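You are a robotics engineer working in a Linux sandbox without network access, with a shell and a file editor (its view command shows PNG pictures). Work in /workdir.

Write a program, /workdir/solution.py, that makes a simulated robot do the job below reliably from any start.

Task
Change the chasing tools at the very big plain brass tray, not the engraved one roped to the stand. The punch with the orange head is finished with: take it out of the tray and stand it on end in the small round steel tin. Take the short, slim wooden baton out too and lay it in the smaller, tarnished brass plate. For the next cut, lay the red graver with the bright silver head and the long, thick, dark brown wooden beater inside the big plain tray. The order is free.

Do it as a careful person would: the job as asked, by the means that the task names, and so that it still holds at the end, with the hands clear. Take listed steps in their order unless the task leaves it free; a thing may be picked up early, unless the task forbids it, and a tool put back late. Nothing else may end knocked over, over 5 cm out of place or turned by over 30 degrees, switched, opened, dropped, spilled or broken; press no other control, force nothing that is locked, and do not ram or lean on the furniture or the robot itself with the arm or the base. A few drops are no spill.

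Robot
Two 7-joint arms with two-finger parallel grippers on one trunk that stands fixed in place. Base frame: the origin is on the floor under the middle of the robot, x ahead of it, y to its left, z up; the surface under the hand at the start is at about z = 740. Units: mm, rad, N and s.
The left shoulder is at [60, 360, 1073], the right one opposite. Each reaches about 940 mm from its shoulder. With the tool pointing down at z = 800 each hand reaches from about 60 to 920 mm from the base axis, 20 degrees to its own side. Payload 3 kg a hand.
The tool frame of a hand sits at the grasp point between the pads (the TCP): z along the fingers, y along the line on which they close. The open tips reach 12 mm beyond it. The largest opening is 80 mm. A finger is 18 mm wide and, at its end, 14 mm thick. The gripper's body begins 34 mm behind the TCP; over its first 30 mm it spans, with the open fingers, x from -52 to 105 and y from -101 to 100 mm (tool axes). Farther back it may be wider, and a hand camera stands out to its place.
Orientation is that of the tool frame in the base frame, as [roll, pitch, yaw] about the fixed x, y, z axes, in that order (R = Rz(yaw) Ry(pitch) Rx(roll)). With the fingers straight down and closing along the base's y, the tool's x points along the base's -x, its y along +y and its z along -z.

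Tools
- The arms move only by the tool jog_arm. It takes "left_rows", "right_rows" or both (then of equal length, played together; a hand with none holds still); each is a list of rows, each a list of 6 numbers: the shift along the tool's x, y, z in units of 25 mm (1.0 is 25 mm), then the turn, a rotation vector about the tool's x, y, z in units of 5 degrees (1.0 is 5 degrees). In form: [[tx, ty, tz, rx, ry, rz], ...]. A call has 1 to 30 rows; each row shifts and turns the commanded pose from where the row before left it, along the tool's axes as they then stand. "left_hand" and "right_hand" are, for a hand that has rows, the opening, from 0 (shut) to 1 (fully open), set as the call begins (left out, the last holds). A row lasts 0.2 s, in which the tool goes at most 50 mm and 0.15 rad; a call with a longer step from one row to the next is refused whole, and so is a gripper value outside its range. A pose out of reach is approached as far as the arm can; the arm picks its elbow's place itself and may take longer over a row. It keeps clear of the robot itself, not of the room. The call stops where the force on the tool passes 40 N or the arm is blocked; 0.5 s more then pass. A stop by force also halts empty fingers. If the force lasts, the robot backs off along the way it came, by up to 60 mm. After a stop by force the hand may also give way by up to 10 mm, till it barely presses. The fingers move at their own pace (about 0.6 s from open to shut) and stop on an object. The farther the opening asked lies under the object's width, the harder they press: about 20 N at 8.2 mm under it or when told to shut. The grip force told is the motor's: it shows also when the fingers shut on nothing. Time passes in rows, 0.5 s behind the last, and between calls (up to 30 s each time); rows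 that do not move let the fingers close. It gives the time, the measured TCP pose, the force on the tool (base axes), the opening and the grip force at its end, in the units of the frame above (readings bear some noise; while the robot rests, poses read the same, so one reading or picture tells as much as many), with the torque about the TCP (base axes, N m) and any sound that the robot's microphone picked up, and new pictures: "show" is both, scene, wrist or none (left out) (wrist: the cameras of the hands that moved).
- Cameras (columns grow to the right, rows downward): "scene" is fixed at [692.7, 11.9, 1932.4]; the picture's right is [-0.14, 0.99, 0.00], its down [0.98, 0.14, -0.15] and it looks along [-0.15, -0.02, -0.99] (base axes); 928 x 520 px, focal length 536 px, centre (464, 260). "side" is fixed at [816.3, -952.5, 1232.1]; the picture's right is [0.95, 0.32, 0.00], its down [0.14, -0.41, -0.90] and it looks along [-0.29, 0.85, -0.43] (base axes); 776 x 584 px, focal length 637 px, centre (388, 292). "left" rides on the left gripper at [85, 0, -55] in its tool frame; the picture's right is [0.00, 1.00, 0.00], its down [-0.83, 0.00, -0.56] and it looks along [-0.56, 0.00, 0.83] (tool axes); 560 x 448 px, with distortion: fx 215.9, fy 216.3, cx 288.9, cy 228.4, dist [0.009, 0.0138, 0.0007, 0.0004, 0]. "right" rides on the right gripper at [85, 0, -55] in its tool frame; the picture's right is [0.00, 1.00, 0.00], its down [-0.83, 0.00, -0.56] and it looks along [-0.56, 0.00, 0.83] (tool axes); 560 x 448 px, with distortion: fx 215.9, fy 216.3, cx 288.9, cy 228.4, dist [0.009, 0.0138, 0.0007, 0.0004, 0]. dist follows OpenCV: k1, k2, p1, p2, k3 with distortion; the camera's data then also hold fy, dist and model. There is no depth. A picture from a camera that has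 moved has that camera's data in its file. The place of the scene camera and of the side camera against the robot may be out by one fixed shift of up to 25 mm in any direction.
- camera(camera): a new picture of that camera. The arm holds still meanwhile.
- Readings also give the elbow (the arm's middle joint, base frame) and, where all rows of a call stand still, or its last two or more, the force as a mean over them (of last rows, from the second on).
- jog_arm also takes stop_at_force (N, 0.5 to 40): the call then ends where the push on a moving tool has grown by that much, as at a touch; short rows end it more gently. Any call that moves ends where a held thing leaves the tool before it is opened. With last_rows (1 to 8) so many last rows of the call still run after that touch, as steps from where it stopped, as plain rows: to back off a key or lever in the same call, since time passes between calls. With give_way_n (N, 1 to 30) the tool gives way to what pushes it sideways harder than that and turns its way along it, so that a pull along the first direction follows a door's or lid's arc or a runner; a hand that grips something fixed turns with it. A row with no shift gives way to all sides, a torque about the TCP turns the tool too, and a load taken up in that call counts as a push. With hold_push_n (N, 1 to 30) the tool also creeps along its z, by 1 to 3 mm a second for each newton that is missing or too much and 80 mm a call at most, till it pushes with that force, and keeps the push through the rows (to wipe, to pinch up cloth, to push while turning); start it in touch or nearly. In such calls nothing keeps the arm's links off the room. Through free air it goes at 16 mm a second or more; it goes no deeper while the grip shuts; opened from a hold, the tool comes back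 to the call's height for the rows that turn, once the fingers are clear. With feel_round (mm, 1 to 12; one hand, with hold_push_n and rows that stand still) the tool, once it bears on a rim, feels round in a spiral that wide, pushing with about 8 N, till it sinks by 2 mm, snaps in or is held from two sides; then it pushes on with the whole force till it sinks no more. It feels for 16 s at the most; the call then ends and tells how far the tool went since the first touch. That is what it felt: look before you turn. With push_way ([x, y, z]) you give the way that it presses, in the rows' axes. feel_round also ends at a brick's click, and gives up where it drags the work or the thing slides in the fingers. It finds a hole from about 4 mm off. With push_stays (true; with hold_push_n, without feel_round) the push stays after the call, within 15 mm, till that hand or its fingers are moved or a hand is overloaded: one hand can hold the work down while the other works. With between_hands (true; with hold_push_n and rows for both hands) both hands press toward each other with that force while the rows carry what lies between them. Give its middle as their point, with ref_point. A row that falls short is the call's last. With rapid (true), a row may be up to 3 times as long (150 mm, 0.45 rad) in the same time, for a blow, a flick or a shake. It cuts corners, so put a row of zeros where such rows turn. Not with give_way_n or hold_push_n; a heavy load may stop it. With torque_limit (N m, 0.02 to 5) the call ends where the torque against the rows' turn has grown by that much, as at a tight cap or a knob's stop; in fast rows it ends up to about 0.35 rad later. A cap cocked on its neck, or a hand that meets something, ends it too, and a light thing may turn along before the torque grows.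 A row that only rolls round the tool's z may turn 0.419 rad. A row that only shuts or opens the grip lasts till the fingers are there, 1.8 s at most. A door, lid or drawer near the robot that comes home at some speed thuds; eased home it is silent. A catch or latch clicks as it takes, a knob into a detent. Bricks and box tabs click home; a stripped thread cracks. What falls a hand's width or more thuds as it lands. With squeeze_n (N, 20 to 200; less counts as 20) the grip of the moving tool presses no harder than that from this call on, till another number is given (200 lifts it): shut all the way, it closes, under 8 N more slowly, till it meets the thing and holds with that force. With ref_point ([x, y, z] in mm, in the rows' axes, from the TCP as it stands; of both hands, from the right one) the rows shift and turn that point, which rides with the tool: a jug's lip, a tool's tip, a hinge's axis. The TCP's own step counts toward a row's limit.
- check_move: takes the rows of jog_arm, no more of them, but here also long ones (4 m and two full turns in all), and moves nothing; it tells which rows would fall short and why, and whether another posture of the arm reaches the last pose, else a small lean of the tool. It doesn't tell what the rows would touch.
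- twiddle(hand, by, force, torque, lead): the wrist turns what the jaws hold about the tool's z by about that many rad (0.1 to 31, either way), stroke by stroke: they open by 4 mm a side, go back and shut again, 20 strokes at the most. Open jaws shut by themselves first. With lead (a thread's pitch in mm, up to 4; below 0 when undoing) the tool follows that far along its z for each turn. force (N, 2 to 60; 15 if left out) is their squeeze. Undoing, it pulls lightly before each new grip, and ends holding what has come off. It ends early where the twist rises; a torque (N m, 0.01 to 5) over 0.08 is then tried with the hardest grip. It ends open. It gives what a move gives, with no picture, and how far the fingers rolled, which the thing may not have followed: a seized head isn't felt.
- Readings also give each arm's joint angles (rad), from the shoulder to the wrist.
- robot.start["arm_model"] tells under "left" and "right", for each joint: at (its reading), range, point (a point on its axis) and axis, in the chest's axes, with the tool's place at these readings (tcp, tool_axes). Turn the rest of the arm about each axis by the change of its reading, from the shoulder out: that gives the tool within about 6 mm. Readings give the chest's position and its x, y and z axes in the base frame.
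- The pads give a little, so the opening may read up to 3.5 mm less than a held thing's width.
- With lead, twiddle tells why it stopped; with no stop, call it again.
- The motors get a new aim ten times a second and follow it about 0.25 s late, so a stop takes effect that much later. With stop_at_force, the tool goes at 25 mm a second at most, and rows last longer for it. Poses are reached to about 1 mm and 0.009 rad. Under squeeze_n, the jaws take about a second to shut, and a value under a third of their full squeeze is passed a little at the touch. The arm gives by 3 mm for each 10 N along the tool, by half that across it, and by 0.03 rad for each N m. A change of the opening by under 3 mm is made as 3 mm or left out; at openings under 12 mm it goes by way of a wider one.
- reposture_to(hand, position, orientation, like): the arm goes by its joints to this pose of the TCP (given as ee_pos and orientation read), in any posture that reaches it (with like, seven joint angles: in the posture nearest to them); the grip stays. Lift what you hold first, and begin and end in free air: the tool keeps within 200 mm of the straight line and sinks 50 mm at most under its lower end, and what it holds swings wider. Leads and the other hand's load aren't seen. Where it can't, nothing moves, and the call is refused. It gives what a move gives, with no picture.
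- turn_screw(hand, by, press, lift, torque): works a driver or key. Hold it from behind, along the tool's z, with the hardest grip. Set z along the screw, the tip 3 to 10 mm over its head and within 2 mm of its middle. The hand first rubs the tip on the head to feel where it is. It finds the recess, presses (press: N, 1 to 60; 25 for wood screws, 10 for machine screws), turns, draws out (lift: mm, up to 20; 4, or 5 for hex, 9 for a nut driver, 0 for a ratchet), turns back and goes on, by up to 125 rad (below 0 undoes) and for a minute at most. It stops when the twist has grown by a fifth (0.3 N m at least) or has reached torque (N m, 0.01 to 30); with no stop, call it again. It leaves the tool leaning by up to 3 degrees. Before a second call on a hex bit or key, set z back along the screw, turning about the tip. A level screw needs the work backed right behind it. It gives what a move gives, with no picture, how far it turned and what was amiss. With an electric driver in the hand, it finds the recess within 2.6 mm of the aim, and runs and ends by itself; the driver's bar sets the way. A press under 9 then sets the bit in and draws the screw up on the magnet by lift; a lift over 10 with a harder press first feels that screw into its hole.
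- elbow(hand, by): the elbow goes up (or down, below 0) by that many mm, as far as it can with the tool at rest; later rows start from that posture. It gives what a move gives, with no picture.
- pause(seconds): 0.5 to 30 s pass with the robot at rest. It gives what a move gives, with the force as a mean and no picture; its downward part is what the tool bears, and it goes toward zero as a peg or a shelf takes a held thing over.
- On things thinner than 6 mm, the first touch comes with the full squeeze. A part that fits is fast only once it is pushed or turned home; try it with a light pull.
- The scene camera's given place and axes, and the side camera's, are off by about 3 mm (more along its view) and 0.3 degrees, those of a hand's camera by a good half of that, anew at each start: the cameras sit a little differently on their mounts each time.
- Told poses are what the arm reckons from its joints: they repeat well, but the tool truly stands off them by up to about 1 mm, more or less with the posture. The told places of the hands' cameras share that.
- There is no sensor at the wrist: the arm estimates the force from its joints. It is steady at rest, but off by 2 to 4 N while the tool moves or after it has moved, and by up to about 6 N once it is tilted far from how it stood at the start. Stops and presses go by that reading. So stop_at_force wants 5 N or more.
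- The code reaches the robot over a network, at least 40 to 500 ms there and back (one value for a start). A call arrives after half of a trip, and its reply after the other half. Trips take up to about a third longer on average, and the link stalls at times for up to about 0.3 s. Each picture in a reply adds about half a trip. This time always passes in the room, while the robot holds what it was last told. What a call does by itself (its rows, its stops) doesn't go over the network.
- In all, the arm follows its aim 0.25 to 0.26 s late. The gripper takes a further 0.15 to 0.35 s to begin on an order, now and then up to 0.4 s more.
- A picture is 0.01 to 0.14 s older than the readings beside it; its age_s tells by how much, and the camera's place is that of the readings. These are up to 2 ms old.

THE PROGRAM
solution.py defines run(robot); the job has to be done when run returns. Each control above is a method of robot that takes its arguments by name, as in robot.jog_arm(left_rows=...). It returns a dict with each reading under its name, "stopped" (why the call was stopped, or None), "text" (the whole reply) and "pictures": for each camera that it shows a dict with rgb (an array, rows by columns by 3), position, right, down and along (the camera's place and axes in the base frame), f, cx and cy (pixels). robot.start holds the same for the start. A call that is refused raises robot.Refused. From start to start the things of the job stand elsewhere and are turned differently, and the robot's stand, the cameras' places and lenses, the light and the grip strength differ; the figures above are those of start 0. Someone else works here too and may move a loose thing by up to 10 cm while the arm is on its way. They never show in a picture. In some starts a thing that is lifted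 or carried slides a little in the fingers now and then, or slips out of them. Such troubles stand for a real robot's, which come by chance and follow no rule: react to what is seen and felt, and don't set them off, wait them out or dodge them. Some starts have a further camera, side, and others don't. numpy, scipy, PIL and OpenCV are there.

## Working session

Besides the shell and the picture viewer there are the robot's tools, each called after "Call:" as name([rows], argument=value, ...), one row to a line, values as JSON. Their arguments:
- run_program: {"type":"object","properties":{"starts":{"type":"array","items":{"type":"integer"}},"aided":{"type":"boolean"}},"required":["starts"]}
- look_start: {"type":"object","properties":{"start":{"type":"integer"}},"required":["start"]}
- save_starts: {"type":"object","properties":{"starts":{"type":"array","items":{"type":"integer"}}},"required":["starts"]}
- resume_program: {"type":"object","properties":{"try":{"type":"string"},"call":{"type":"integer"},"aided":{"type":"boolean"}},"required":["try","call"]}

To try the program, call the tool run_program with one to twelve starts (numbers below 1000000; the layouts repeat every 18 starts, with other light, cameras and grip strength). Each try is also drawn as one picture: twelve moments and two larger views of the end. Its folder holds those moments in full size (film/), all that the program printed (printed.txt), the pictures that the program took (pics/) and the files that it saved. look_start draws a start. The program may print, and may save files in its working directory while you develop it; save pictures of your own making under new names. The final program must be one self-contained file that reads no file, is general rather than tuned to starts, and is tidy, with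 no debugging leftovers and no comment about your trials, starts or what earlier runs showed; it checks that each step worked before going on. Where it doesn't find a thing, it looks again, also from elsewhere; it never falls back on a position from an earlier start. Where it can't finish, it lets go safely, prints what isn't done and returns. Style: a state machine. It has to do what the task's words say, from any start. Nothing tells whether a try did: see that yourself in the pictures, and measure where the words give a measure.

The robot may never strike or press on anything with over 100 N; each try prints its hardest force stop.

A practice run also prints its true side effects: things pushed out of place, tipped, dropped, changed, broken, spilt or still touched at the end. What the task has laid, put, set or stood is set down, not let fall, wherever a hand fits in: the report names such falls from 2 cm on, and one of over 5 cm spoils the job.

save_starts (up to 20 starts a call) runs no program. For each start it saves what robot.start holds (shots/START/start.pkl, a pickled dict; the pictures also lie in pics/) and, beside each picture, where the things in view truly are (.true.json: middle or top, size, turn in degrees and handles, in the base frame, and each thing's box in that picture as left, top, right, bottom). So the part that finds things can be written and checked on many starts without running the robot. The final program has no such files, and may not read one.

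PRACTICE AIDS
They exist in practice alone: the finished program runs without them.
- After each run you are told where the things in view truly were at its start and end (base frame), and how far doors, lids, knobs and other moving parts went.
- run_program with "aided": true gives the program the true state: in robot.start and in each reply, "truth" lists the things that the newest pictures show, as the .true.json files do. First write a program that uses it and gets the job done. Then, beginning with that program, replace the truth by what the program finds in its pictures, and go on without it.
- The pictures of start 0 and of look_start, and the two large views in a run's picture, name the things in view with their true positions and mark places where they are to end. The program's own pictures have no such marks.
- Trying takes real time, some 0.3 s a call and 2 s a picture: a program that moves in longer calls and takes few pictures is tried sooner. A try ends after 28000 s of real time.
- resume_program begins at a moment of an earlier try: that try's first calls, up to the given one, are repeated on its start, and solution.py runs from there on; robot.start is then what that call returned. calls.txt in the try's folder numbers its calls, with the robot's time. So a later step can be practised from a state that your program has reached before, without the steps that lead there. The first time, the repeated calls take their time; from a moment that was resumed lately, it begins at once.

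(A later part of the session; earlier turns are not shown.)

```bash
cd /workdir; mkdir -p dev; cat > dev/summ.py <<'E'
import pickle, json, sys, os, numpy as np
for s in [int(a) for a in sys.argv[1:]]:
    d=pickle.load(open(f'shots/{s}/start.pkl','rb'))
    print('==',s,'L',d['left_ee_pos'],d['left_orientation'],'R',d['right_ee_pos'],d['right_orientation'],'chest',d['chest position'], 'cams',{c:(p['rgb'].shape[:2],round(p['f']),np.round(p['position']).tolist()) for c,p in d['pictures'].items() if c in('scene','side')})
    t=json.load(open(f'shots/{s}/pics/000_scene.true.json'))
    for th in t['things']:
        if th['name'].startswith(('power','phone','cream')): continue
        print('   %-24s'%th['name'],th['centre'],th.get('size'),th.get('yaw'),th.get('tilt'),th.get('foot_top_z'))
E
python3 dev/summ.py $(seq 0 17)
```

```text
== 0 L [623.6, 311.9, 1065.4] [3.142, -0.002, 3.14] R [481.3, -189.9, 1122.3] [-3.141, 0.0, 3.141] chest [-0.0, 0.1, 1073.0] cams {'scene': ((520, 928), 536, [693.0, 12.0, 1932.0]), 'side': ((584, 776), 637, [816.0, -952.0, 1232.0])}
   orange-headed punch      [488.0, 240.0, 751.0] [14.0, 14.0, 86.0] -90.0 89 [743.0, 759.0]
   punch tin                [528.0, -122.0, 775.0] [68.0, 66.0, 70.0] 108.0 0 [740.0, 810.0]
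   short wooden baton       [560.0, 130.0, 760.0] [197.0, 28.0, 22.0] 0.0 2 [745.0, 774.0]
   tarnished brass plate    [462.0, -370.0, 751.0] [243.0, 243.0, 23.0] 159.0 0 [740.0, 763.0]
   red graver               [430.0, -129.0, 745.0] [16.0, 16.0, 98.0] 0.0 87 [735.0, 756.0]
   big blank tray           [564.0, 240.0, 775.0] [460.0, 460.0, 60.0] -90.0 2 [738.0, 813.0]
   dark wooden beater       [826.0, -39.0, 766.0] [333.0, 60.0, 40.0] 35.0 0 [746.0, 786.0]
== 1 L [561.2, 277.9, 1085.8] [-3.141, 0.0, -3.141] R [642.3, -263.0, 1083.5] [3.141, 0.0, -3.142] chest [0.1, 0.1, 1073.0] cams {'scene': ((520, 928), 496, [202.0, 100.0, 1860.0]), 'side': ((584, 776), 786, [331.0, 938.0, 1096.0])}
   orange-headed punch      [438.0, 240.0, 751.0] [14.0, 14.0, 86.0] -90.0 89 [743.0, 759.0]
   punch tin                [505.0, -101.0, 775.0] [68.0, 66.0, 70.0] 22.0 0 [740.0, 810.0]
   short wooden baton       [510.0, 130.0, 760.0] [197.0, 28.0, 22.0] 0.0 2 [745.0, 774.0]
   tarnished brass plate    [390.0, -340.0, 751.0] [243.0, 243.0, 23.0] 167.0 0 [740.0, 763.0]
   red graver               [380.0, -129.0, 745.0] [16.0, 16.0, 98.0] 0.0 87 [735.0, 756.0]
   big blank tray           [514.0, 240.0, 775.0] [460.0, 460.0, 60.0] -90.0 2 [738.0, 813.0]
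   dark wooden beater       [776.0, -39.0, 766.0] [333.0, 60.0, 40.0] 35.0 0 [746.0, 786.0]
   black footed tray        [796.0, -444.0, 799.0] [283.0, 283.0, 51.0] 0.0 0 [774.0, 825.0]
   black footed tray        [797.0, -442.0, 782.0] [283.0, 283.0, 51.0] -45.0 0 [757.0, 808.0]
   black-headed punch       [802.0, -155.0, 744.0] [11.0, 11.0, 67.0] 70.0 87 [737.0, 751.0]
   black footed tray        [798.0, -440.0, 765.0] [283.0, 283.0, 51.0] -90.0 0 [740.0, 791.0]
== 2 L [565.7, 263.5, 1037.9] [-3.141, 0.0, 3.142] R [565.2, -185.8, 1082.6] [-3.141, 0.0, -3.141] chest [0.1, -0.0, 1072.9] cams {'scene': ((520, 928), 714, [262.0, -129.0, 2253.0]), 'side': ((584, 776), 802, [208.0, 1300.0, 1219.0])}
   orange-headed punch      [438.0, 290.0, 751.0] [14.0, 14.0, 86.0] -90.0 89 [743.0, 759.0]
   punch tin                [459.0, -63.0, 775.0] [68.0, 66.0, 70.0] -166.0 0 [740.0, 810.0]
   short wooden baton       [510.0, 180.0, 760.0] [197.0, 28.0, 22.0] 0.0 2 [745.0, 774.0]
   tarnished brass plate    [426.0, -322.0, 751.0] [243.0, 243.0, 23.0] 17.0 0 [740.0, 763.0]
   red graver               [380.0, -79.0, 745.0] [16.0, 16.0, 98.0] 0.0 87 [735.0, 756.0]
   big blank tray           [514.0, 290.0, 775.0] [460.0, 460.0, 60.0] -90.0 2 [738.0, 813.0]
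   dark wooden beater       [776.0, 11.0, 766.0] [333.0, 60.0, 40.0] 35.0 0 [746.0, 786.0]
   black footed tray        [796.0, -395.0, 799.0] [283.0, 283.0, 51.0] 0.0 0 [774.0, 825.0]
   black-headed punch       [802.0, -106.0, 744.0] [11.0, 11.0, 67.0] 70.0 87 [737.0, 751.0]
   black footed tray        [797.0, -392.0, 782.0] [283.0, 283.0, 51.0] -45.0 0 [757.0, 808.0]
   black footed tray        [798.0, -390.0, 765.0] [283.0, 283.0, 51.0] -90.0 0 [740.0, 791.0]
== 3 L [508.5, 196.5, 1059.0] [-3.141, 0.0, 3.14] R [588.1, -226.8, 1029.8] [3.142, 0.0, -3.142] chest [-0.1, -0.1, 1073.0] cams {'scene': ((520, 928), 624, [577.0, 487.0, 2204.0]), 'side': ((584, 776), 798, [222.0, 920.0, 1089.0])}
   orange-headed punch      [538.0, 290.0, 751.0] [14.0, 14.0, 86.0] -90.0 89 [743.0, 759.0]
   punch tin                [657.0, -80.0, 775.0] [68.0, 66.0, 70.0] -90.0 0 [740.0, 810.0]
   short wooden baton       [610.0, 180.0, 760.0] [197.0, 28.0, 22.0] 0.0 2 [745.0, 774.0]
   tarnished brass plate    [516.0, -320.0, 751.0] [243.0, 243.0, 23.0] -165.0 0 [740.0, 763.0]
   red graver               [480.0, -79.0, 745.0] [16.0, 16.0, 98.0] 0.0 87 [735.0, 756.0]
   big blank tray           [614.0, 290.0, 775.0] [460.0, 460.0, 60.0] -90.0 2 [738.0, 813.0]
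   dark wooden beater       [876.0, 11.0, 766.0] [333.0, 60.0, 40.0] 35.0 0 [746.0, 786.0]
   black footed tray        [896.0, -395.0, 799.0] [283.0, 283.0, 51.0] 0.0 0 [774.0, 825.0]
   black footed tray        [897.0, -392.0, 782.0] [283.0, 283.0, 51.0] -45.0 0 [757.0, 808.0]
   black footed tray        [898.0, -390.0, 765.0] [283.0, 283.0, 51.0] -90.0 0 [740.0, 791.0]
   black-headed punch       [902.0, -106.0, 744.0] [11.0, 11.0, 67.0] 70.0 87 [737.0, 751.0]
== 4 L [496.6, 319.4, 1066.0] [-3.141, 0.0, -3.142] R [626.0, -145.9, 1107.7] [3.141, 0.0, -3.141] chest [-0.1, 0.2, 1073.1] cams {'scene': ((520, 928), 565, [740.0, 215.0, 1901.0]), 'side': ((584, 776), 702, [190.0, 916.0, 1146.0])}
   orange-headed punch      [488.0, 290.0, 751.0] [14.0, 14.0, 86.0] -90.0 89 [743.0, 759.0]
   punch tin                [515.0, -24.0, 775.0] [68.0, 66.0, 70.0] 139.0 0 [740.0, 810.0]
   short wooden baton       [560.0, 180.0, 760.0] [197.0, 28.0, 22.0] 0.0 2 [745.0, 774.0]
   tarnished brass plate    [454.0, -331.0, 751.0] [243.0, 243.0, 23.0] -178.0 0 [740.0, 763.0]
   red graver               [430.0, -79.0, 745.0] [16.0, 16.0, 98.0] 0.0 87 [735.0, 756.0]
   big blank tray           [564.0, 290.0, 775.0] [460.0, 460.0, 60.0] -90.0 2 [738.0, 813.0]
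   dark wooden beater       [826.0, 11.0, 766.0] [333.0, 60.0, 40.0] 35.0 0 [746.0, 786.0]
   black-headed punch       [852.0, -105.0, 744.0] [11.0, 11.0, 67.0] 70.0 87 [737.0, 751.0]
== 5 L [433.6, 315.7, 1100.4] [3.14, 0.0, 3.141] R [623.1, -143.5, 1072.3] [3.142, 0.0, 3.142] chest [0.2, -0.0, 1073.1] cams {'scene': ((520, 928), 460, [380.0, -138.0, 1965.0]), 'side': ((584, 776), 723, [1246.0, -717.0, 1149.0])}
   orange-headed punch      [438.0, 340.0, 751.0] [14.0, 14.0, 86.0] -90.0 89 [743.0, 759.0]
   punch tin                [516.0, -30.0, 775.0] [68.0, 66.0, 70.0] 2.0 0 [740.0, 810.0]
   short wooden baton       [510.0, 230.0, 760.0] [197.0, 28.0, 22.0] 0.0 2 [745.0, 774.0]
   tarnished brass plate    [424.0, -404.0, 751.0] [243.0, 243.0, 23.0] 5.0 0 [740.0, 763.0]
   red graver               [380.0, -29.0, 745.0] [16.0, 16.0, 98.0] 0.0 87 [735.0, 756.0]
   big blank tray           [514.0, 340.0, 775.0] [460.0, 460.0, 60.0] -90.0 2 [738.0, 813.0]
   dark wooden beater       [776.0, 61.0, 766.0] [333.0, 60.0, 40.0] 35.0 0 [746.0, 786.0]
   black footed tray        [796.0, -345.0, 799.0] [283.0, 283.0, 51.0] 0.0 0 [774.0, 825.0]
   black-headed punch       [802.0, -56.0, 744.0] [11.0, 11.0, 67.0] 70.0 87 [737.0, 751.0]
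   black footed tray        [797.0, -342.0, 782.0] [283.0, 283.0, 51.0] -45.0 0 [757.0, 808.0]
   black footed tray        [798.0, -340.0, 765.0] [283.0, 283.0, 51.0] -90.0 0 [740.0, 791.0]
== 6 L [602.6, 297.5, 1085.4] [-3.142, 0.002, -3.141] R [587.7, -219.1, 1026.2] [3.141, 0.0, 3.14] chest [-0.1, 0.1, 1072.9] cams {'scene': ((520, 928), 599, [340.0, -82.0, 1922.0]), 'side': ((584, 776), 766, [285.0, 924.0, 1102.0])}
   orange-headed punch      [438.0, 240.0, 751.0] [14.0, 14.0, 86.0] -90.0 89 [743.0, 759.0]
   punch tin                [482.0, -115.0, 775.0] [68.0, 66.0, 70.0] -15.0 0 [740.0, 810.0]
   short wooden baton       [510.0, 130.0, 760.0] [197.0, 28.0, 22.0] 0.0 2 [745.0, 774.0]
   tarnished brass plate    [438.0, -391.0, 751.0] [243.0, 243.0, 23.0] -170.0 0 [740.0, 763.0]
   red graver               [380.0, -129.0, 745.0] [16.0, 16.0, 98.0] 0.0 87 [735.0, 756.0]
   big blank tray           [514.0, 240.0, 775.0] [460.0, 460.0, 60.0] -90.0 2 [738.0, 813.0]
   dark wooden beater       [776.0, -39.0, 766.0] [333.0, 60.0, 40.0] 35.0 0 [746.0, 786.0]
   black-headed punch       [802.0, -156.0, 744.0] [11.0, 11.0, 67.0] 70.0 87 [737.0, 751.0]
   black footed tray        [796.0, -445.0, 799.0] [283.0, 283.0, 51.0] 0.0 0 [774.0, 825.0]
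   black footed tray        [797.0, -442.0, 782.0] [283.0, 283.0, 51.0] -45.0 0 [757.0, 808.0]
   black footed tray        [798.0, -440.0, 765.0] [283.0, 283.0, 51.0] -90.0 0 [740.0, 791.0]
== 7 L [543.3, 324.9, 1095.2] [-3.142, 0.0, -3.14] R [406.7, -54.3, 1079.6] [-3.14, -0.002, 3.141] chest [0.0, -0.0, 1072.9] cams {'scene': ((520, 928), 496, [612.0, -93.0, 1915.0]), 'side': ((584, 776), 666, [200.0, 957.0, 1200.0])}
   orange-headed punch      [488.0, 340.0, 751.0] [14.0, 14.0, 86.0] -90.0 89 [743.0, 759.0]
   punch tin                [518.0, 39.0, 775.0] [68.0, 66.0, 70.0] -175.0 0 [740.0, 810.0]
   short wooden baton       [560.0, 230.0, 760.0] [197.0, 28.0, 22.0] 0.0 2 [745.0, 774.0]
   tarnished brass plate    [489.0, -267.0, 751.0] [243.0, 243.0, 23.0] 172.0 0 [740.0, 763.0]
   red graver               [430.0, -29.0, 745.0] [16.0, 16.0, 98.0] 0.0 87 [735.0, 756.0]
   big blank tray           [564.0, 340.0, 775.0] [460.0, 460.0, 60.0] -90.0 2 [738.0, 813.0]
   dark wooden beater       [826.0, 61.0, 766.0] [333.0, 60.0, 40.0] 35.0 0 [746.0, 786.0]
== 8 L [547.6, 292.8, 1118.9] [-3.141, -0.001, 3.14] R [539.9, -172.2, 1099.4] [-3.141, -0.001, 3.142] chest [0.0, 0.1, 1073.0] cams {'scene': ((520, 928), 484, [925.0, -149.0, 1871.0]), 'side': ((584, 776), 802, [26.0, -1093.0, 1487.0])}
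   orange-headed punch      [488.0, 290.0, 751.0] [14.0, 14.0, 86.0] -90.0 89 [743.0, 759.0]
   punch tin                [491.0, -20.0, 775.0] [68.0, 66.0, 70.0] -81.0 0 [740.0, 810.0]
   short wooden baton       [560.0, 180.0, 760.0] [197.0, 28.0, 22.0] 0.0 2 [745.0, 774.0]
   tarnished brass plate    [474.0, -351.0, 751.0] [243.0, 243.0, 23.0] 99.0 0 [740.0, 763.0]
   red graver               [430.0, -79.0, 745.0] [16.0, 16.0, 98.0] 0.0 87 [735.0, 756.0]
   big blank tray           [564.0, 290.0, 775.0] [460.0, 460.0, 60.0] -90.0 2 [738.0, 813.0]
   dark wooden beater       [826.0, 11.0, 766.0] [333.0, 60.0, 40.0] 35.0 0 [746.0, 786.0]
== 9 L [528.1, 336.5, 1056.7] [3.141, 0.0, -3.141] R [560.9, -204.1, 1107.1] [-3.141, 0.0, 3.14] chest [0.2, 0.0, 1073.1] cams {'scene': ((520, 928), 434, [596.0, -116.0, 1983.0]), 'side': ((584, 776), 735, [603.0, 1009.0, 1272.0])}
   orange-headed punch      [488.0, 340.0, 751.0] [14.0, 14.0, 86.0] -90.0 89 [743.0, 759.0]
   punch tin                [548.0, -9.0, 775.0] [68.0, 66.0, 70.0] 69.0 0 [740.0, 810.0]
   short wooden baton       [560.0, 230.0, 760.0] [197.0, 28.0, 22.0] 0.0 2 [745.0, 774.0]
   tarnished brass plate    [478.0, -411.0, 751.0] [243.0, 243.0, 23.0] 95.0 0 [740.0, 763.0]
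   red graver               [430.0, -29.0, 745.0] [16.0, 16.0, 98.0] 0.0 87 [735.0, 756.0]
   big blank tray           [564.0, 340.0, 775.0] [460.0, 460.0, 60.0] -90.0 2 [738.0, 813.0]
   dark wooden beater       [826.0, 61.0, 766.0] [333.0, 60.0, 40.0] 35.0 0 [746.0, 786.0]
   black footed tray        [846.0, -345.0, 799.0] [283.0, 283.0, 51.0] 0.0 0 [774.0, 825.0]
== 10 L [483.5, 374.4, 1069.4] [-3.141, 0.0, 3.142] R [483.9, -39.0, 1126.2] [-3.141, 0.002, 3.14] chest [0.0, 0.2, 1073.0] cams {'scene': ((520, 928), 523, [882.0, 181.0, 1942.0]), 'side': ((584, 776), 800, [1375.0, -488.0, 1358.0])}
   orange-headed punch      [488.0, 390.0, 751.0] [14.0, 14.0, 86.0] -90.0 89 [743.0, 759.0]
   punch tin                [516.0, 99.0, 775.0] [68.0, 66.0, 70.0] -81.0 0 [740.0, 810.0]
   short wooden baton       [560.0, 280.0, 760.0] [197.0, 28.0, 22.0] 0.0 2 [745.0, 774.0]
   tarnished brass plate    [445.0, -321.0, 751.0] [243.0, 243.0, 23.0] -45.0 0 [740.0, 763.0]
   red graver               [430.0, 21.0, 745.0] [16.0, 16.0, 98.0] 0.0 87 [735.0, 756.0]
   big blank tray           [564.0, 390.0, 775.0] [460.0, 460.0, 60.0] -90.0 2 [738.0, 813.0]
   dark wooden beater       [826.0, 111.0, 766.0] [333.0, 60.0, 40.0] 35.0 0 [746.0, 786.0]
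== 11 L [531.9, 331.4, 1069.9] [3.141, -0.002, 3.141] R [561.3, -154.1, 1096.7] [-3.142, 0.0, -3.141] chest [0.1, -0.1, 1073.1] cams {'scene': ((520, 928), 522, [643.0, -44.0, 1955.0]), 'side': ((584, 776), 581, [93.0, 797.0, 1342.0])}
   orange-headed punch      [488.0, 290.0, 751.0] [14.0, 14.0, 86.0] -90.0 89 [743.0, 759.0]
   punch tin                [521.0, -48.0, 775.0] [68.0, 66.0, 70.0] 78.0 0 [740.0, 810.0]
   short wooden baton       [560.0, 180.0, 760.0] [197.0, 28.0, 22.0] 0.0 2 [745.0, 774.0]
   tarnished brass plate    [472.0, -382.0, 751.0] [243.0, 243.0, 23.0] -82.0 0 [740.0, 763.0]
   red graver               [430.0, -79.0, 745.0] [16.0, 16.0, 98.0] 0.0 87 [735.0, 756.0]
   big blank tray           [564.0, 290.0, 775.0] [460.0, 460.0, 60.0] -90.0 2 [738.0, 813.0]
   dark wooden beater       [826.0, 11.0, 766.0] [333.0, 60.0, 40.0] 35.0 0 [746.0, 786.0]
== 12 L [554.7, 262.9, 1021.5] [-3.142, -0.002, -3.14] R [533.3, -260.6, 1071.9] [-3.142, 0.0, 3.141] chest [0.1, 0.1, 1073.1] cams {'scene': ((520, 928), 604, [254.0, -185.0, 1858.0]), 'side': ((584, 776), 740, [145.0, -849.0, 1239.0])}
   orange-headed punch      [488.0, 240.0, 751.0] [14.0, 14.0, 86.0] -90.0 89 [743.0, 759.0]
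   punch tin                [514.0, -115.0, 775.0] [68.0, 66.0, 70.0] -14.0 0 [740.0, 810.0]
   short wooden baton       [560.0, 130.0, 760.0] [197.0, 28.0, 22.0] 0.0 2 [745.0, 774.0]
   tarnished brass plate    [476.0, -351.0, 751.0] [243.0, 243.0, 23.0] -16.0 0 [740.0, 763.0]
   red graver               [430.0, -129.0, 745.0] [16.0, 16.0, 98.0] 0.0 87 [735.0, 756.0]
   big blank tray           [564.0, 240.0, 775.0] [460.0, 460.0, 60.0] -90.0 2 [738.0, 813.0]
   dark wooden beater       [826.0, -39.0, 766.0] [333.0, 60.0, 40.0] 35.0 0 [746.0, 786.0]
== 13 L [587.7, 237.5, 1115.8] [3.142, 0.0, 3.141] R [495.8, -183.4, 1124.4] [-3.14, 0.0, 3.139] chest [-0.1, 0.1, 1073.0] cams {'scene': ((520, 928), 526, [806.0, -205.0, 1970.0]), 'side': ((584, 776), 677, [110.0, -943.0, 1283.0])}
   orange-headed punch      [488.0, 290.0, 751.0] [14.0, 14.0, 86.0] -90.0 89 [743.0, 759.0]
   punch tin                [507.0, -179.0, 775.0] [68.0, 66.0, 70.0] -120.0 0 [740.0, 810.0]
   short wooden baton       [560.0, 180.0, 760.0] [197.0, 28.0, 22.0] 0.0 2 [745.0, 774.0]
   tarnished brass plate    [450.0, -461.0, 751.0] [243.0, 243.0, 23.0] 62.0 0 [740.0, 763.0]
   red graver               [430.0, -79.0, 745.0] [16.0, 16.0, 98.0] 0.0 87 [735.0, 756.0]
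   big blank tray           [564.0, 290.0, 775.0] [460.0, 460.0, 60.0] -90.0 2 [738.0, 813.0]
   dark wooden beater       [826.0, 11.0, 766.0] [333.0, 60.0, 40.0] 35.0 0 [746.0, 786.0]
== 14 L [492.6, 343.6, 1028.6] [3.141, 0.0, -3.141] R [662.2, -109.5, 1063.5] [-3.142, 0.0, -3.141] chest [0.2, -0.1, 1073.0] cams {'scene': ((520, 928), 521, [564.0, -10.0, 1930.0]), 'side': ((584, 776), 735, [916.0, 958.0, 1301.0])}
   orange-headed punch      [538.0, 340.0, 751.0] [14.0, 14.0, 86.0] -90.0 89 [743.0, 759.0]
   punch tin                [552.0, -17.0, 775.0] [68.0, 66.0, 70.0] 125.0 0 [740.0, 810.0]
   short wooden baton       [610.0, 230.0, 760.0] [197.0, 28.0, 22.0] 0.0 2 [745.0, 774.0]
   tarnished brass plate    [507.0, -264.0, 751.0] [243.0, 243.0, 23.0] -163.0 0 [740.0, 763.0]
   red graver               [480.0, -29.0, 745.0] [16.0, 16.0, 98.0] 0.0 87 [735.0, 756.0]
   big blank tray           [614.0, 340.0, 775.0] [460.0, 460.0, 60.0] -90.0 2 [738.0, 813.0]
   dark wooden beater       [876.0, 61.0, 766.0] [333.0, 60.0, 40.0] 35.0 0 [746.0, 786.0]
   black-headed punch       [902.0, -55.0, 744.0] [11.0, 11.0, 67.0] 70.0 87 [737.0, 751.0]
   black footed tray        [896.0, -344.0, 799.0] [283.0, 283.0, 51.0] 0.0 0 [774.0, 825.0]
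   black footed tray        [897.0, -342.0, 782.0] [283.0, 283.0, 51.0] -45.0 0 [757.0, 808.0]
   black footed tray        [898.0, -340.0, 765.0] [283.0, 283.0, 51.0] -90.0 0 [740.0, 791.0]
== 15 L [505.7, 314.3, 1101.2] [3.141, 0.002, 3.14] R [554.4, -94.2, 1076.4] [3.14, 0.0, -3.142] chest [0.1, -0.1, 1073.1] cams {'scene': ((520, 928), 507, [709.0, -42.0, 1921.0]), 'side': ((584, 776), 775, [243.0, 1003.0, 1083.0])}
   orange-headed punch      [488.0, 340.0, 751.0] [14.0, 14.0, 86.0] -90.0 89 [743.0, 759.0]
   punch tin                [539.0, 16.0, 775.0] [68.0, 66.0, 70.0] 84.0 0 [740.0, 810.0]
   short wooden baton       [560.0, 230.0, 760.0] [197.0, 28.0, 22.0] 0.0 2 [745.0, 774.0]
   tarnished brass plate    [424.0, -268.0, 751.0] [243.0, 243.0, 23.0] 77.0 0 [740.0, 763.0]
   red graver               [430.0, -29.0, 745.0] [16.0, 16.0, 98.0] 0.0 87 [735.0, 756.0]
   big blank tray           [564.0, 340.0, 775.0] [460.0, 460.0, 60.0] -90.0 2 [738.0, 813.0]
   dark wooden beater       [826.0, 61.0, 766.0] [333.0, 60.0, 40.0] 35.0 0 [746.0, 786.0]
== 16 L [552.2, 254.3, 1075.8] [3.142, 0.0, 3.14] R [628.2, -278.1, 1108.0] [-3.141, 0.0, 3.141] chest [-0.1, -0.1, 1072.9] cams {'scene': ((520, 928), 556, [383.0, -264.0, 1889.0]), 'side': ((584, 776), 740, [335.0, 963.0, 1156.0])}
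   orange-headed punch      [488.0, 290.0, 751.0] [14.0, 14.0, 86.0] -90.0 89 [743.0, 759.0]
   punch tin                [509.0, -118.0, 775.0] [68.0, 66.0, 70.0] 16.0 0 [740.0, 810.0]
   short wooden baton       [560.0, 180.0, 760.0] [197.0, 28.0, 22.0] 0.0 2 [745.0, 774.0]
   tarnished brass plate    [458.0, -342.0, 751.0] [243.0, 243.0, 23.0] -162.0 0 [740.0, 763.0]
   red graver               [430.0, -79.0, 745.0] [16.0, 16.0, 98.0] 0.0 87 [735.0, 756.0]
   big blank tray           [564.0, 290.0, 775.0] [460.0, 460.0, 60.0] -90.0 2 [738.0, 813.0]
   dark wooden beater       [826.0, 11.0, 766.0] [333.0, 60.0, 40.0] 35.0 0 [746.0, 786.0]
   black footed tray        [846.0, -394.0, 799.0] [283.0, 283.0, 51.0] 0.0 0 [774.0, 825.0]
   black footed tray        [847.0, -392.0, 782.0] [283.0, 283.0, 51.0] -45.0 0 [757.0, 808.0]
   black footed tray        [848.0, -390.0, 765.0] [283.0, 283.0, 51.0] -90.0 0 [740.0, 791.0]
== 17 L [490.2, 272.2, 1078.1] [3.141, 0.0, 3.14] R [637.0, -203.6, 1040.3] [-3.141, 0.0, -3.142] chest [0.1, 0.0, 1073.0] cams {'scene': ((520, 928), 714, [918.0, 380.0, 2148.0]), 'side': ((584, 776), 802, [342.0, 928.0, 1120.0])}
   orange-headed punch      [488.0, 240.0, 751.0] [14.0, 14.0, 86.0] -90.0 89 [743.0, 759.0]
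   punch tin                [544.0, -68.0, 775.0] [68.0, 66.0, 70.0] 154.0 0 [740.0, 810.0]
   short wooden baton       [560.0, 130.0, 760.0] [197.0, 28.0, 22.0] 0.0 2 [745.0, 774.0]
   tarnished brass plate    [500.0, -300.0, 751.0] [243.0, 243.0, 23.0] -90.0 0 [740.0, 763.0]
   red graver               [430.0, -129.0, 745.0] [16.0, 16.0, 98.0] 0.0 87 [735.0, 756.0]
   big blank tray           [564.0, 240.0, 775.0] [460.0, 460.0, 60.0] -90.0 2 [738.0, 813.0]
   dark wooden beater       [826.0, -39.0, 766.0] [333.0, 60.0, 40.0] 35.0 0 [746.0, 786.0]
   black-headed punch       [852.0, -155.0, 744.0] [11.0, 11.0, 67.0] 70.0 87 [737.0, 751.0]
   black footed tray        [846.0, -444.0, 799.0] [283.0, 283.0, 51.0] 0.0 0 [774.0, 825.0]
   black footed tray        [847.0, -442.0, 782.0] [283.0, 283.0, 51.0] -45.0 0 [757.0, 808.0]
   black footed tray        [848.0, -440.0, 765.0] [283.0, 283.0, 51.0] -90.0 0 [740.0, 791.0]
```

```bash
cd /workdir; cat > dev/mont.py <<'E'
import sys, cv2, numpy as np
def mont(files, cols, out, scale=1.0, labels=None):
    ims=[cv2.imread(f) if isinstance(f,str) else f for f in files]
    h=max(i.shape[0] for i in ims); w=max(i.shape[1] for i in ims)
    rows=(len(ims)+cols-1)//cols
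    M=np.zeros((rows*h,cols*w,3),np.uint8)
    for k,i in enumerate(ims):
        i=i.copy()
        if labels: cv2.putText(i,str(labels[k]),(5,22),cv2.FONT_HERSHEY_SIMPLEX,0.7,(0,255,255),2)
        M[k//cols*h:k//cols*h+i.shape[0],k%cols*w:k%cols*w+i.shape[1]]=i
    if scale!=1: M=cv2.resize(M,None,fx=scale,fy=scale,interpolation=cv2.INTER_AREA if scale<1 else cv2.INTER_CUBIC)
    cv2.imwrite(out,M)
if __name__=='__main__':
    mont(sys.argv[4:],int(sys.argv[2]),sys.argv[1],float(sys.argv[3]),labels=[f[-28:] for f in sys.argv[4:]])
E
mkdir -p v; python3 dev/mont.py v/a.png 2 1 shots/{0,1,2,3,4,5}/pics/000_scene.png; python3 dev/mont.py v/b.png 2 1 shots/{6,7,8,9,10,11}/pics/000_scene.png;  python3 dev/mont.py v/c.png 2 1 shots/{12,13,14,15,16,17}/pics/000_scene.png
```

```text
(no output)
```

View /workdir/v/a.png

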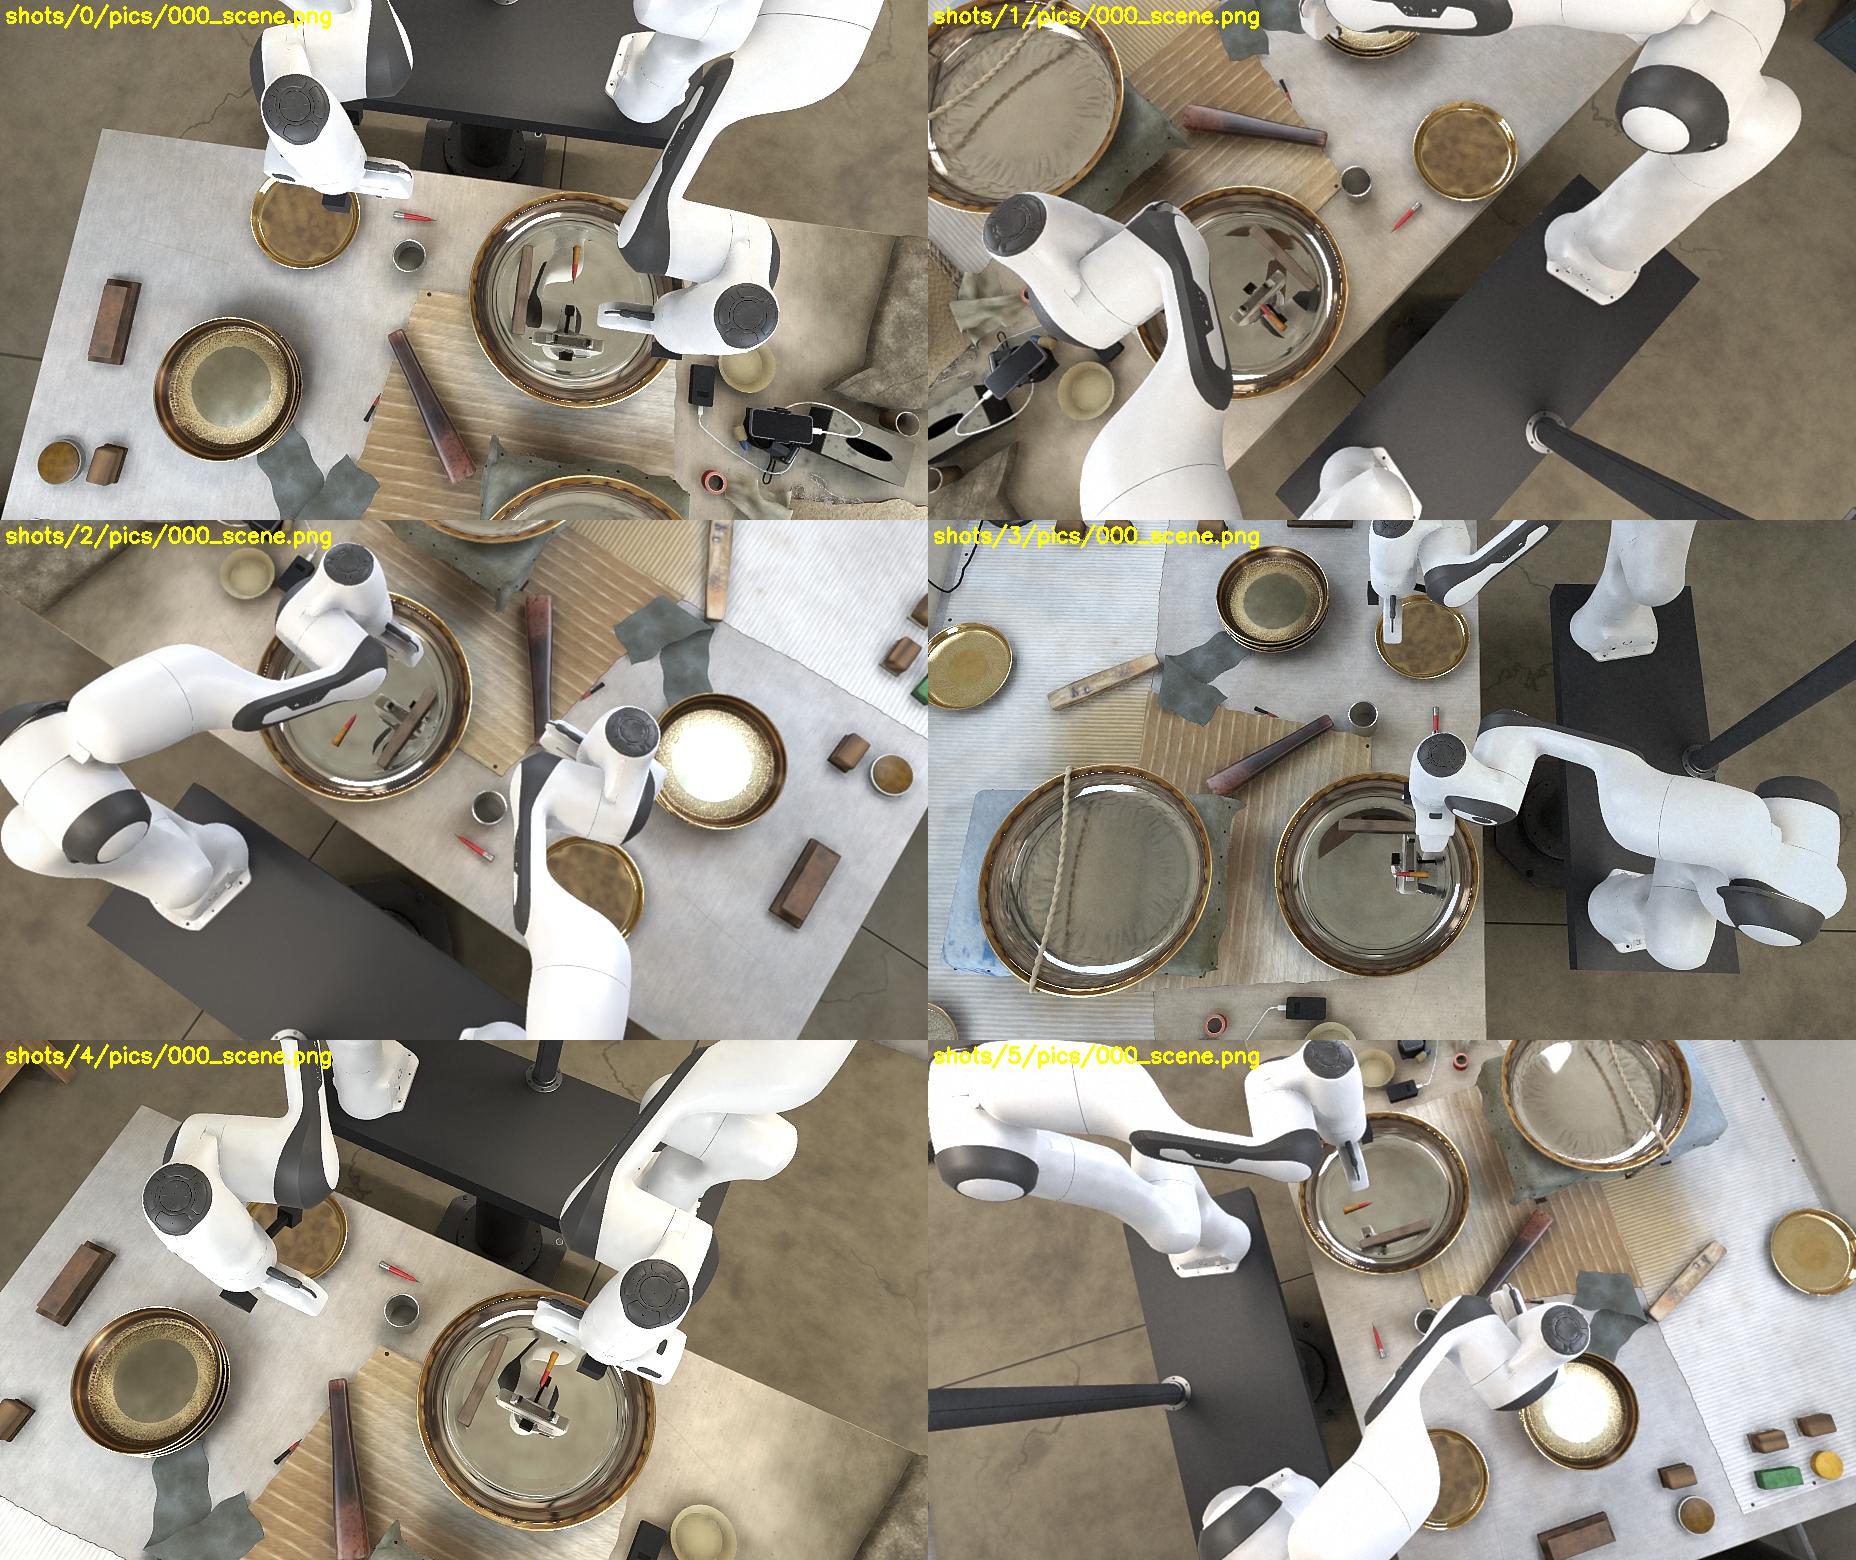

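View /workdir/v/b.png

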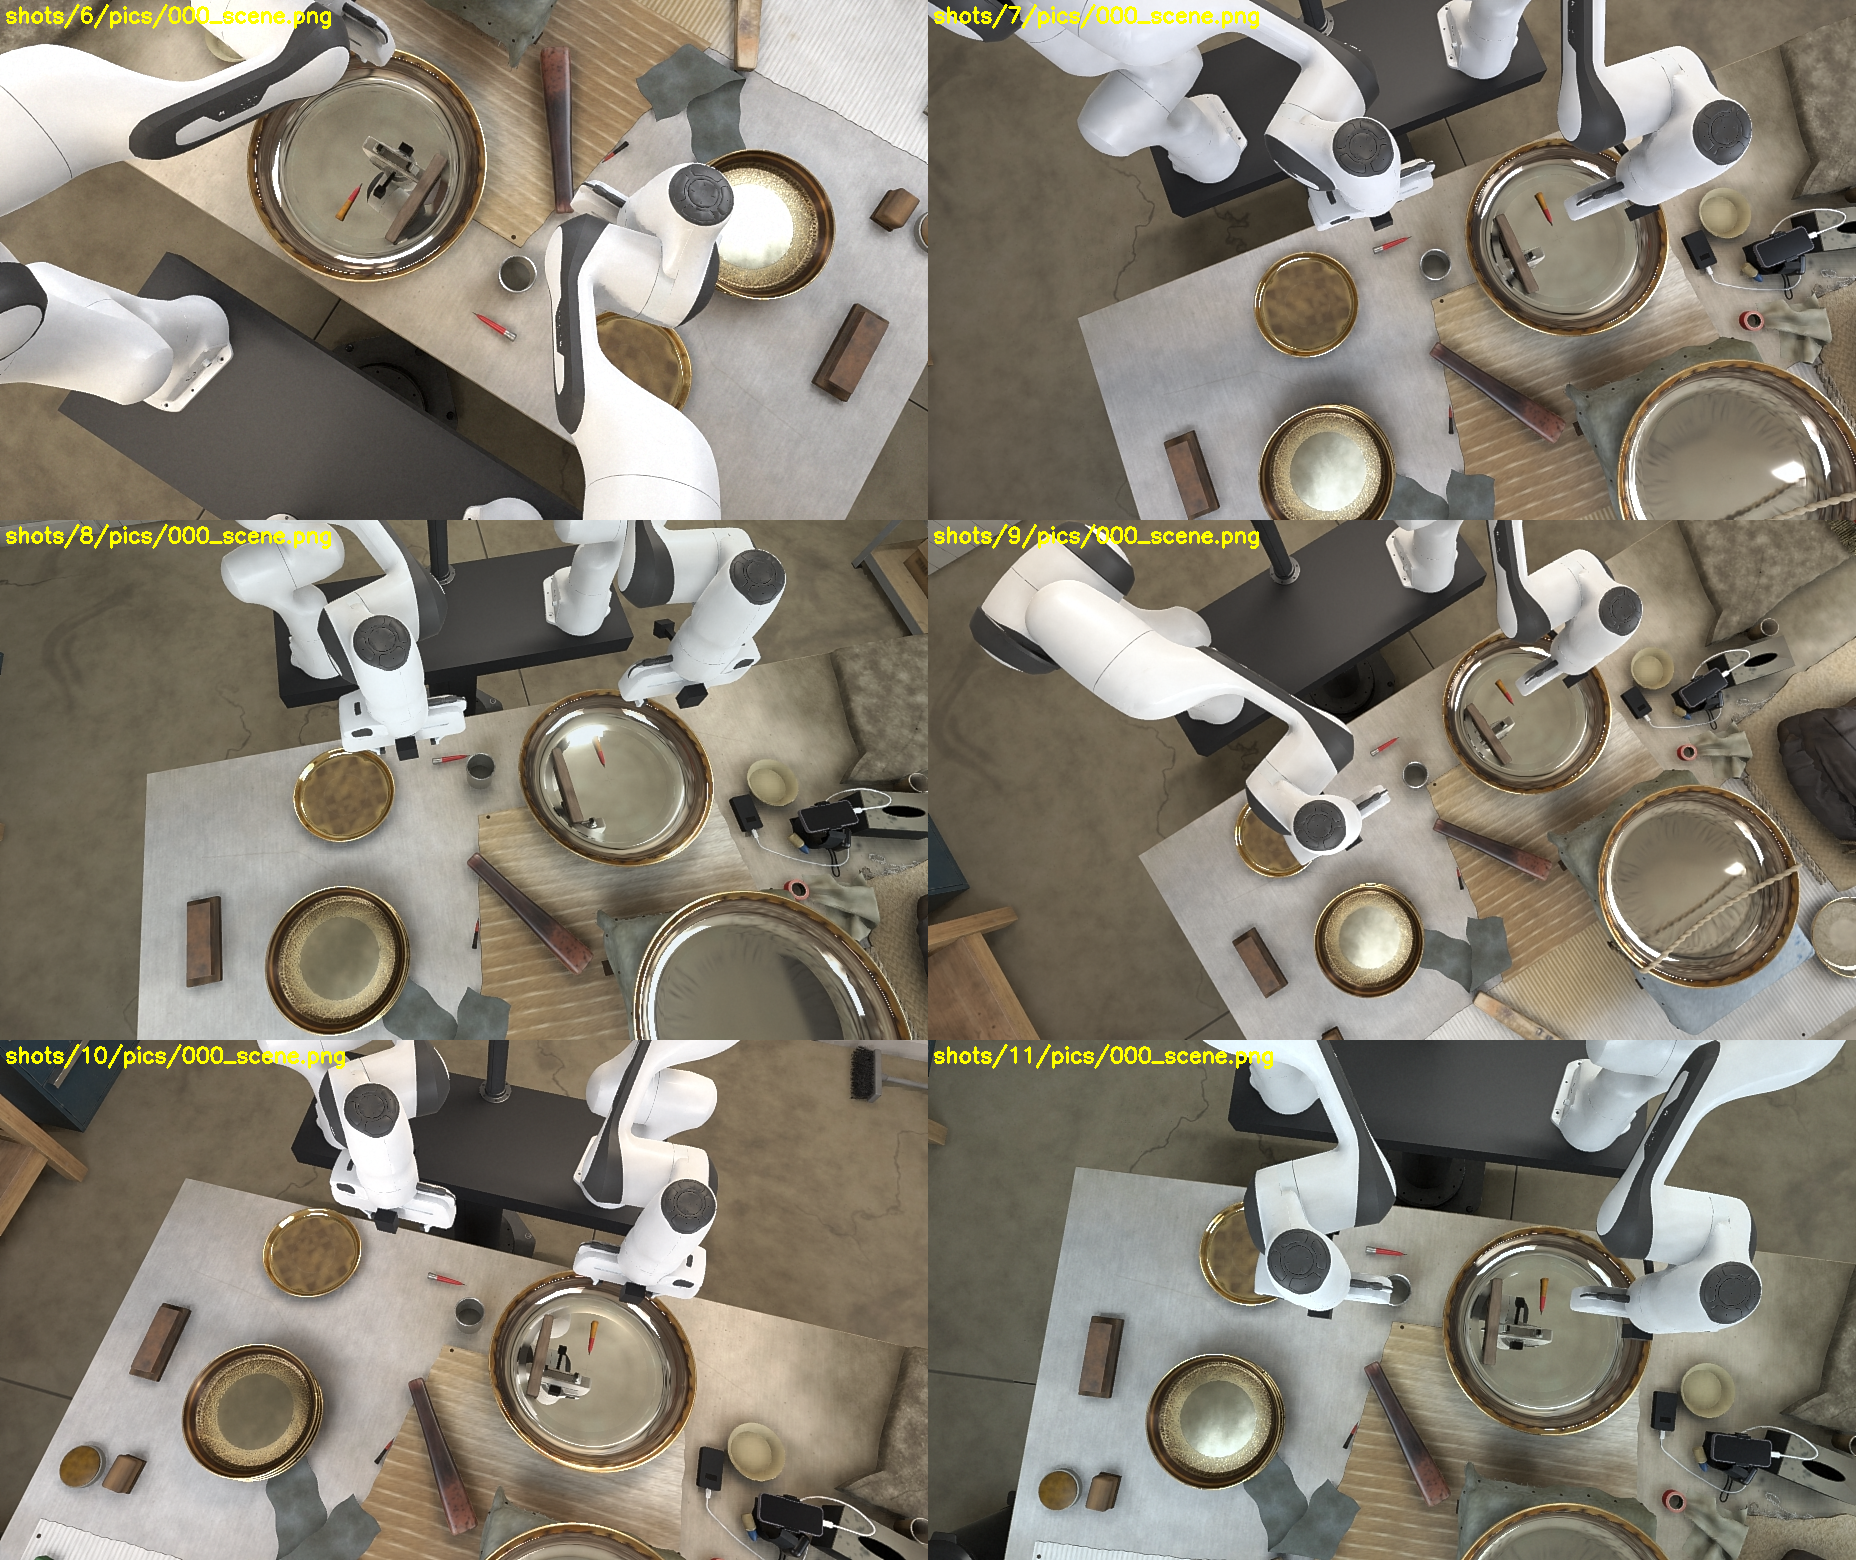

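View /workdir/v/c.png

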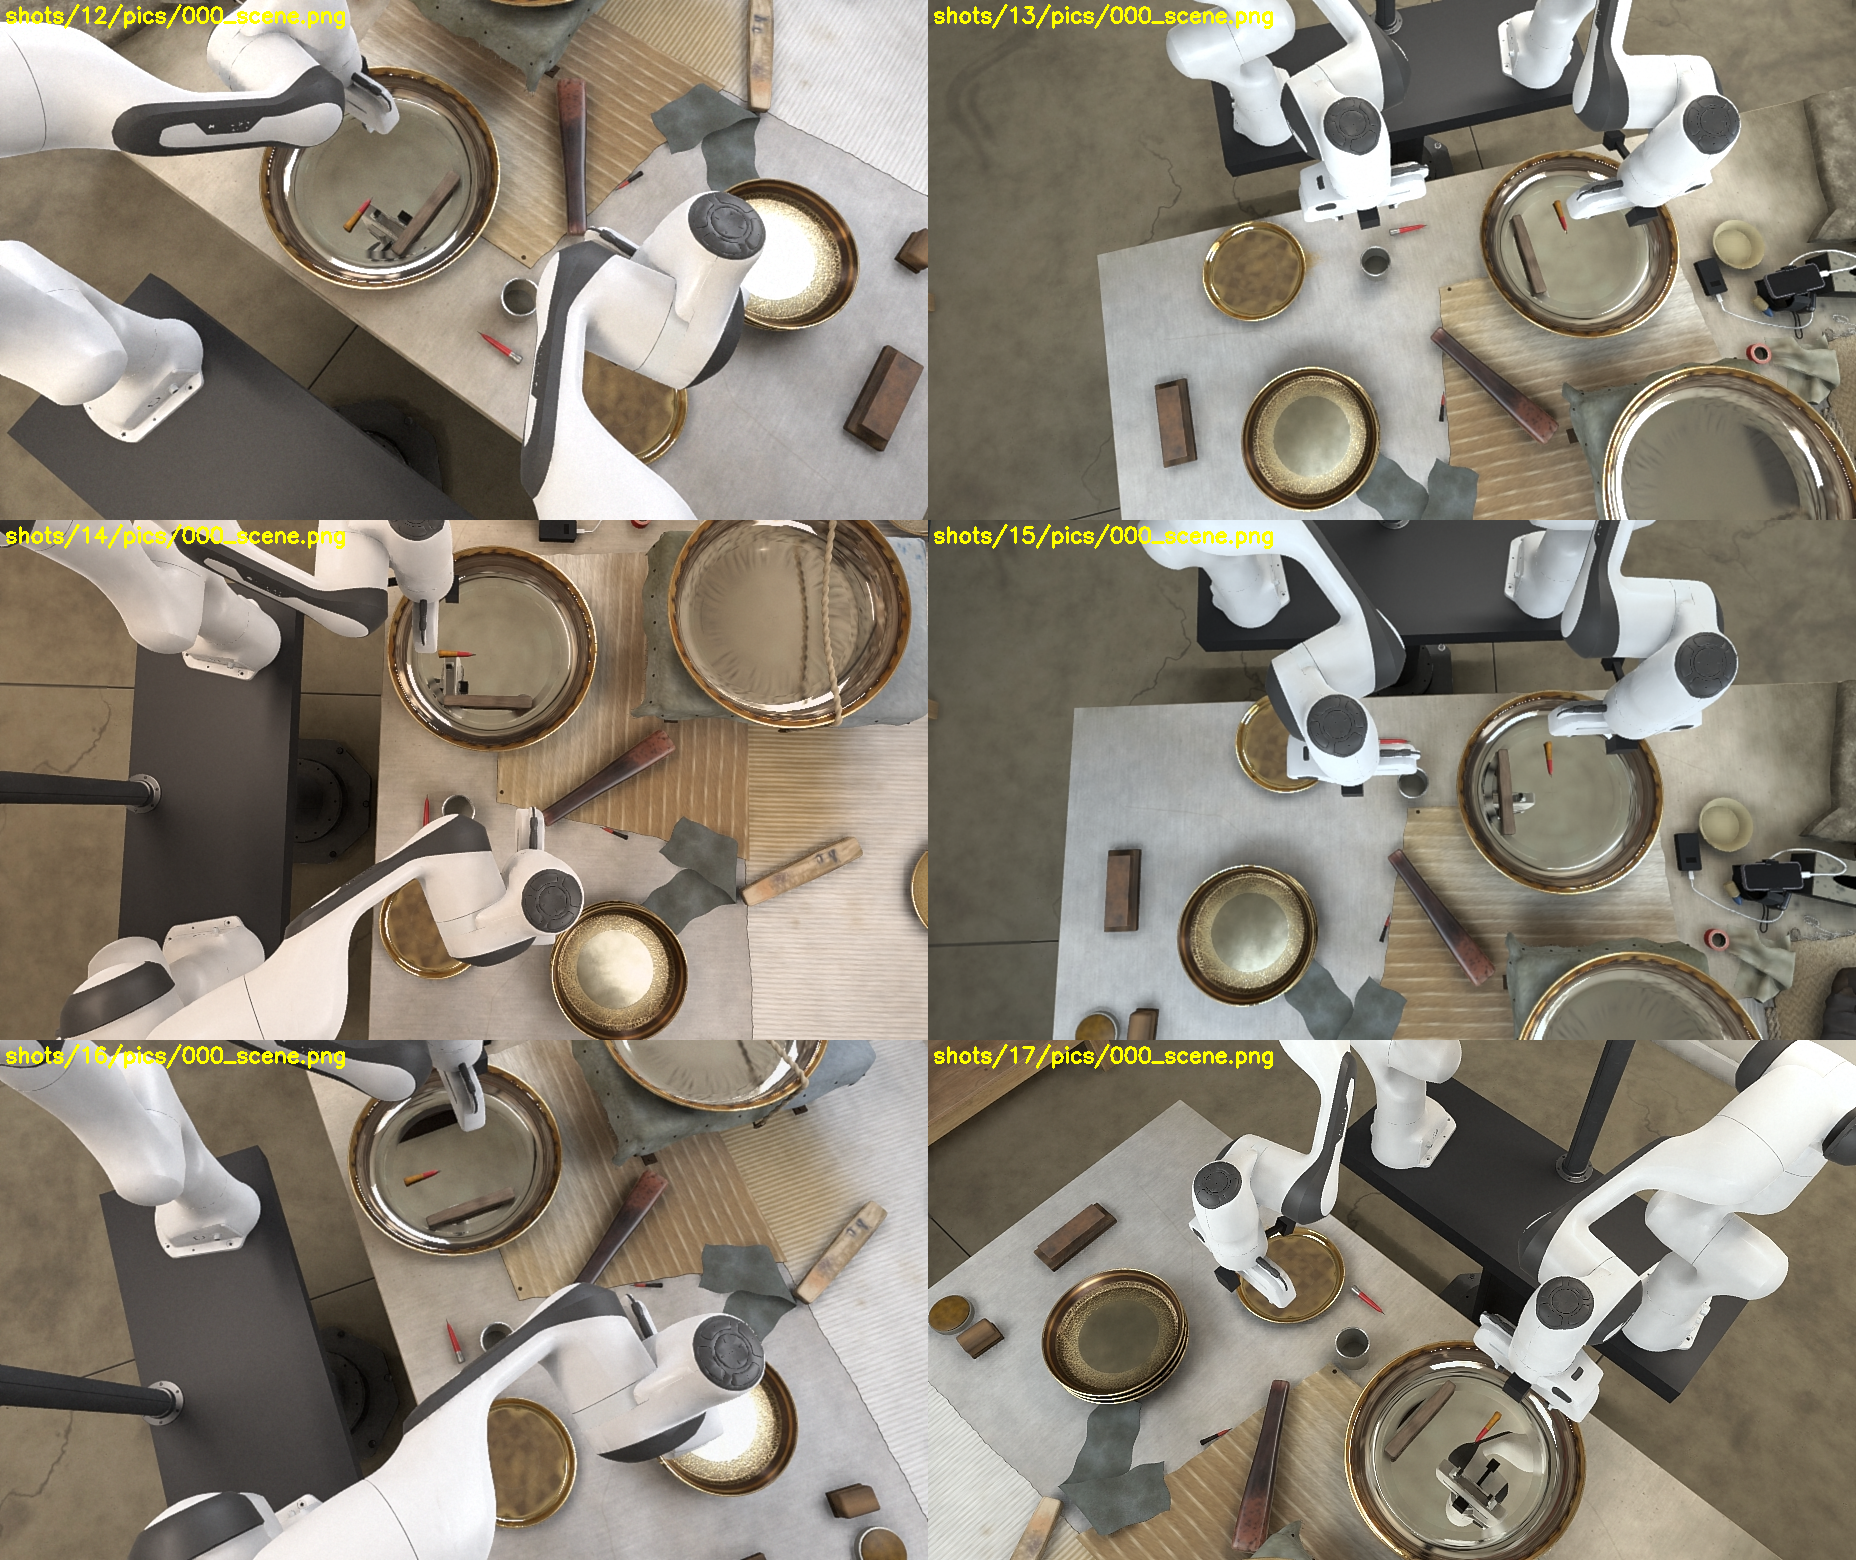

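```bash
cd /workdir; python3 dev/mont.py v/a.png 4 0.85 shots/{1,2,3,4,5,7,8,10}/pics/000_{left,right}.png; python3 dev/mont.py v/b.png 3 0.8 shots/{0,1,2,5,8,9,10,12,14}/pics/000_side.png
```

```text
(no output)
```

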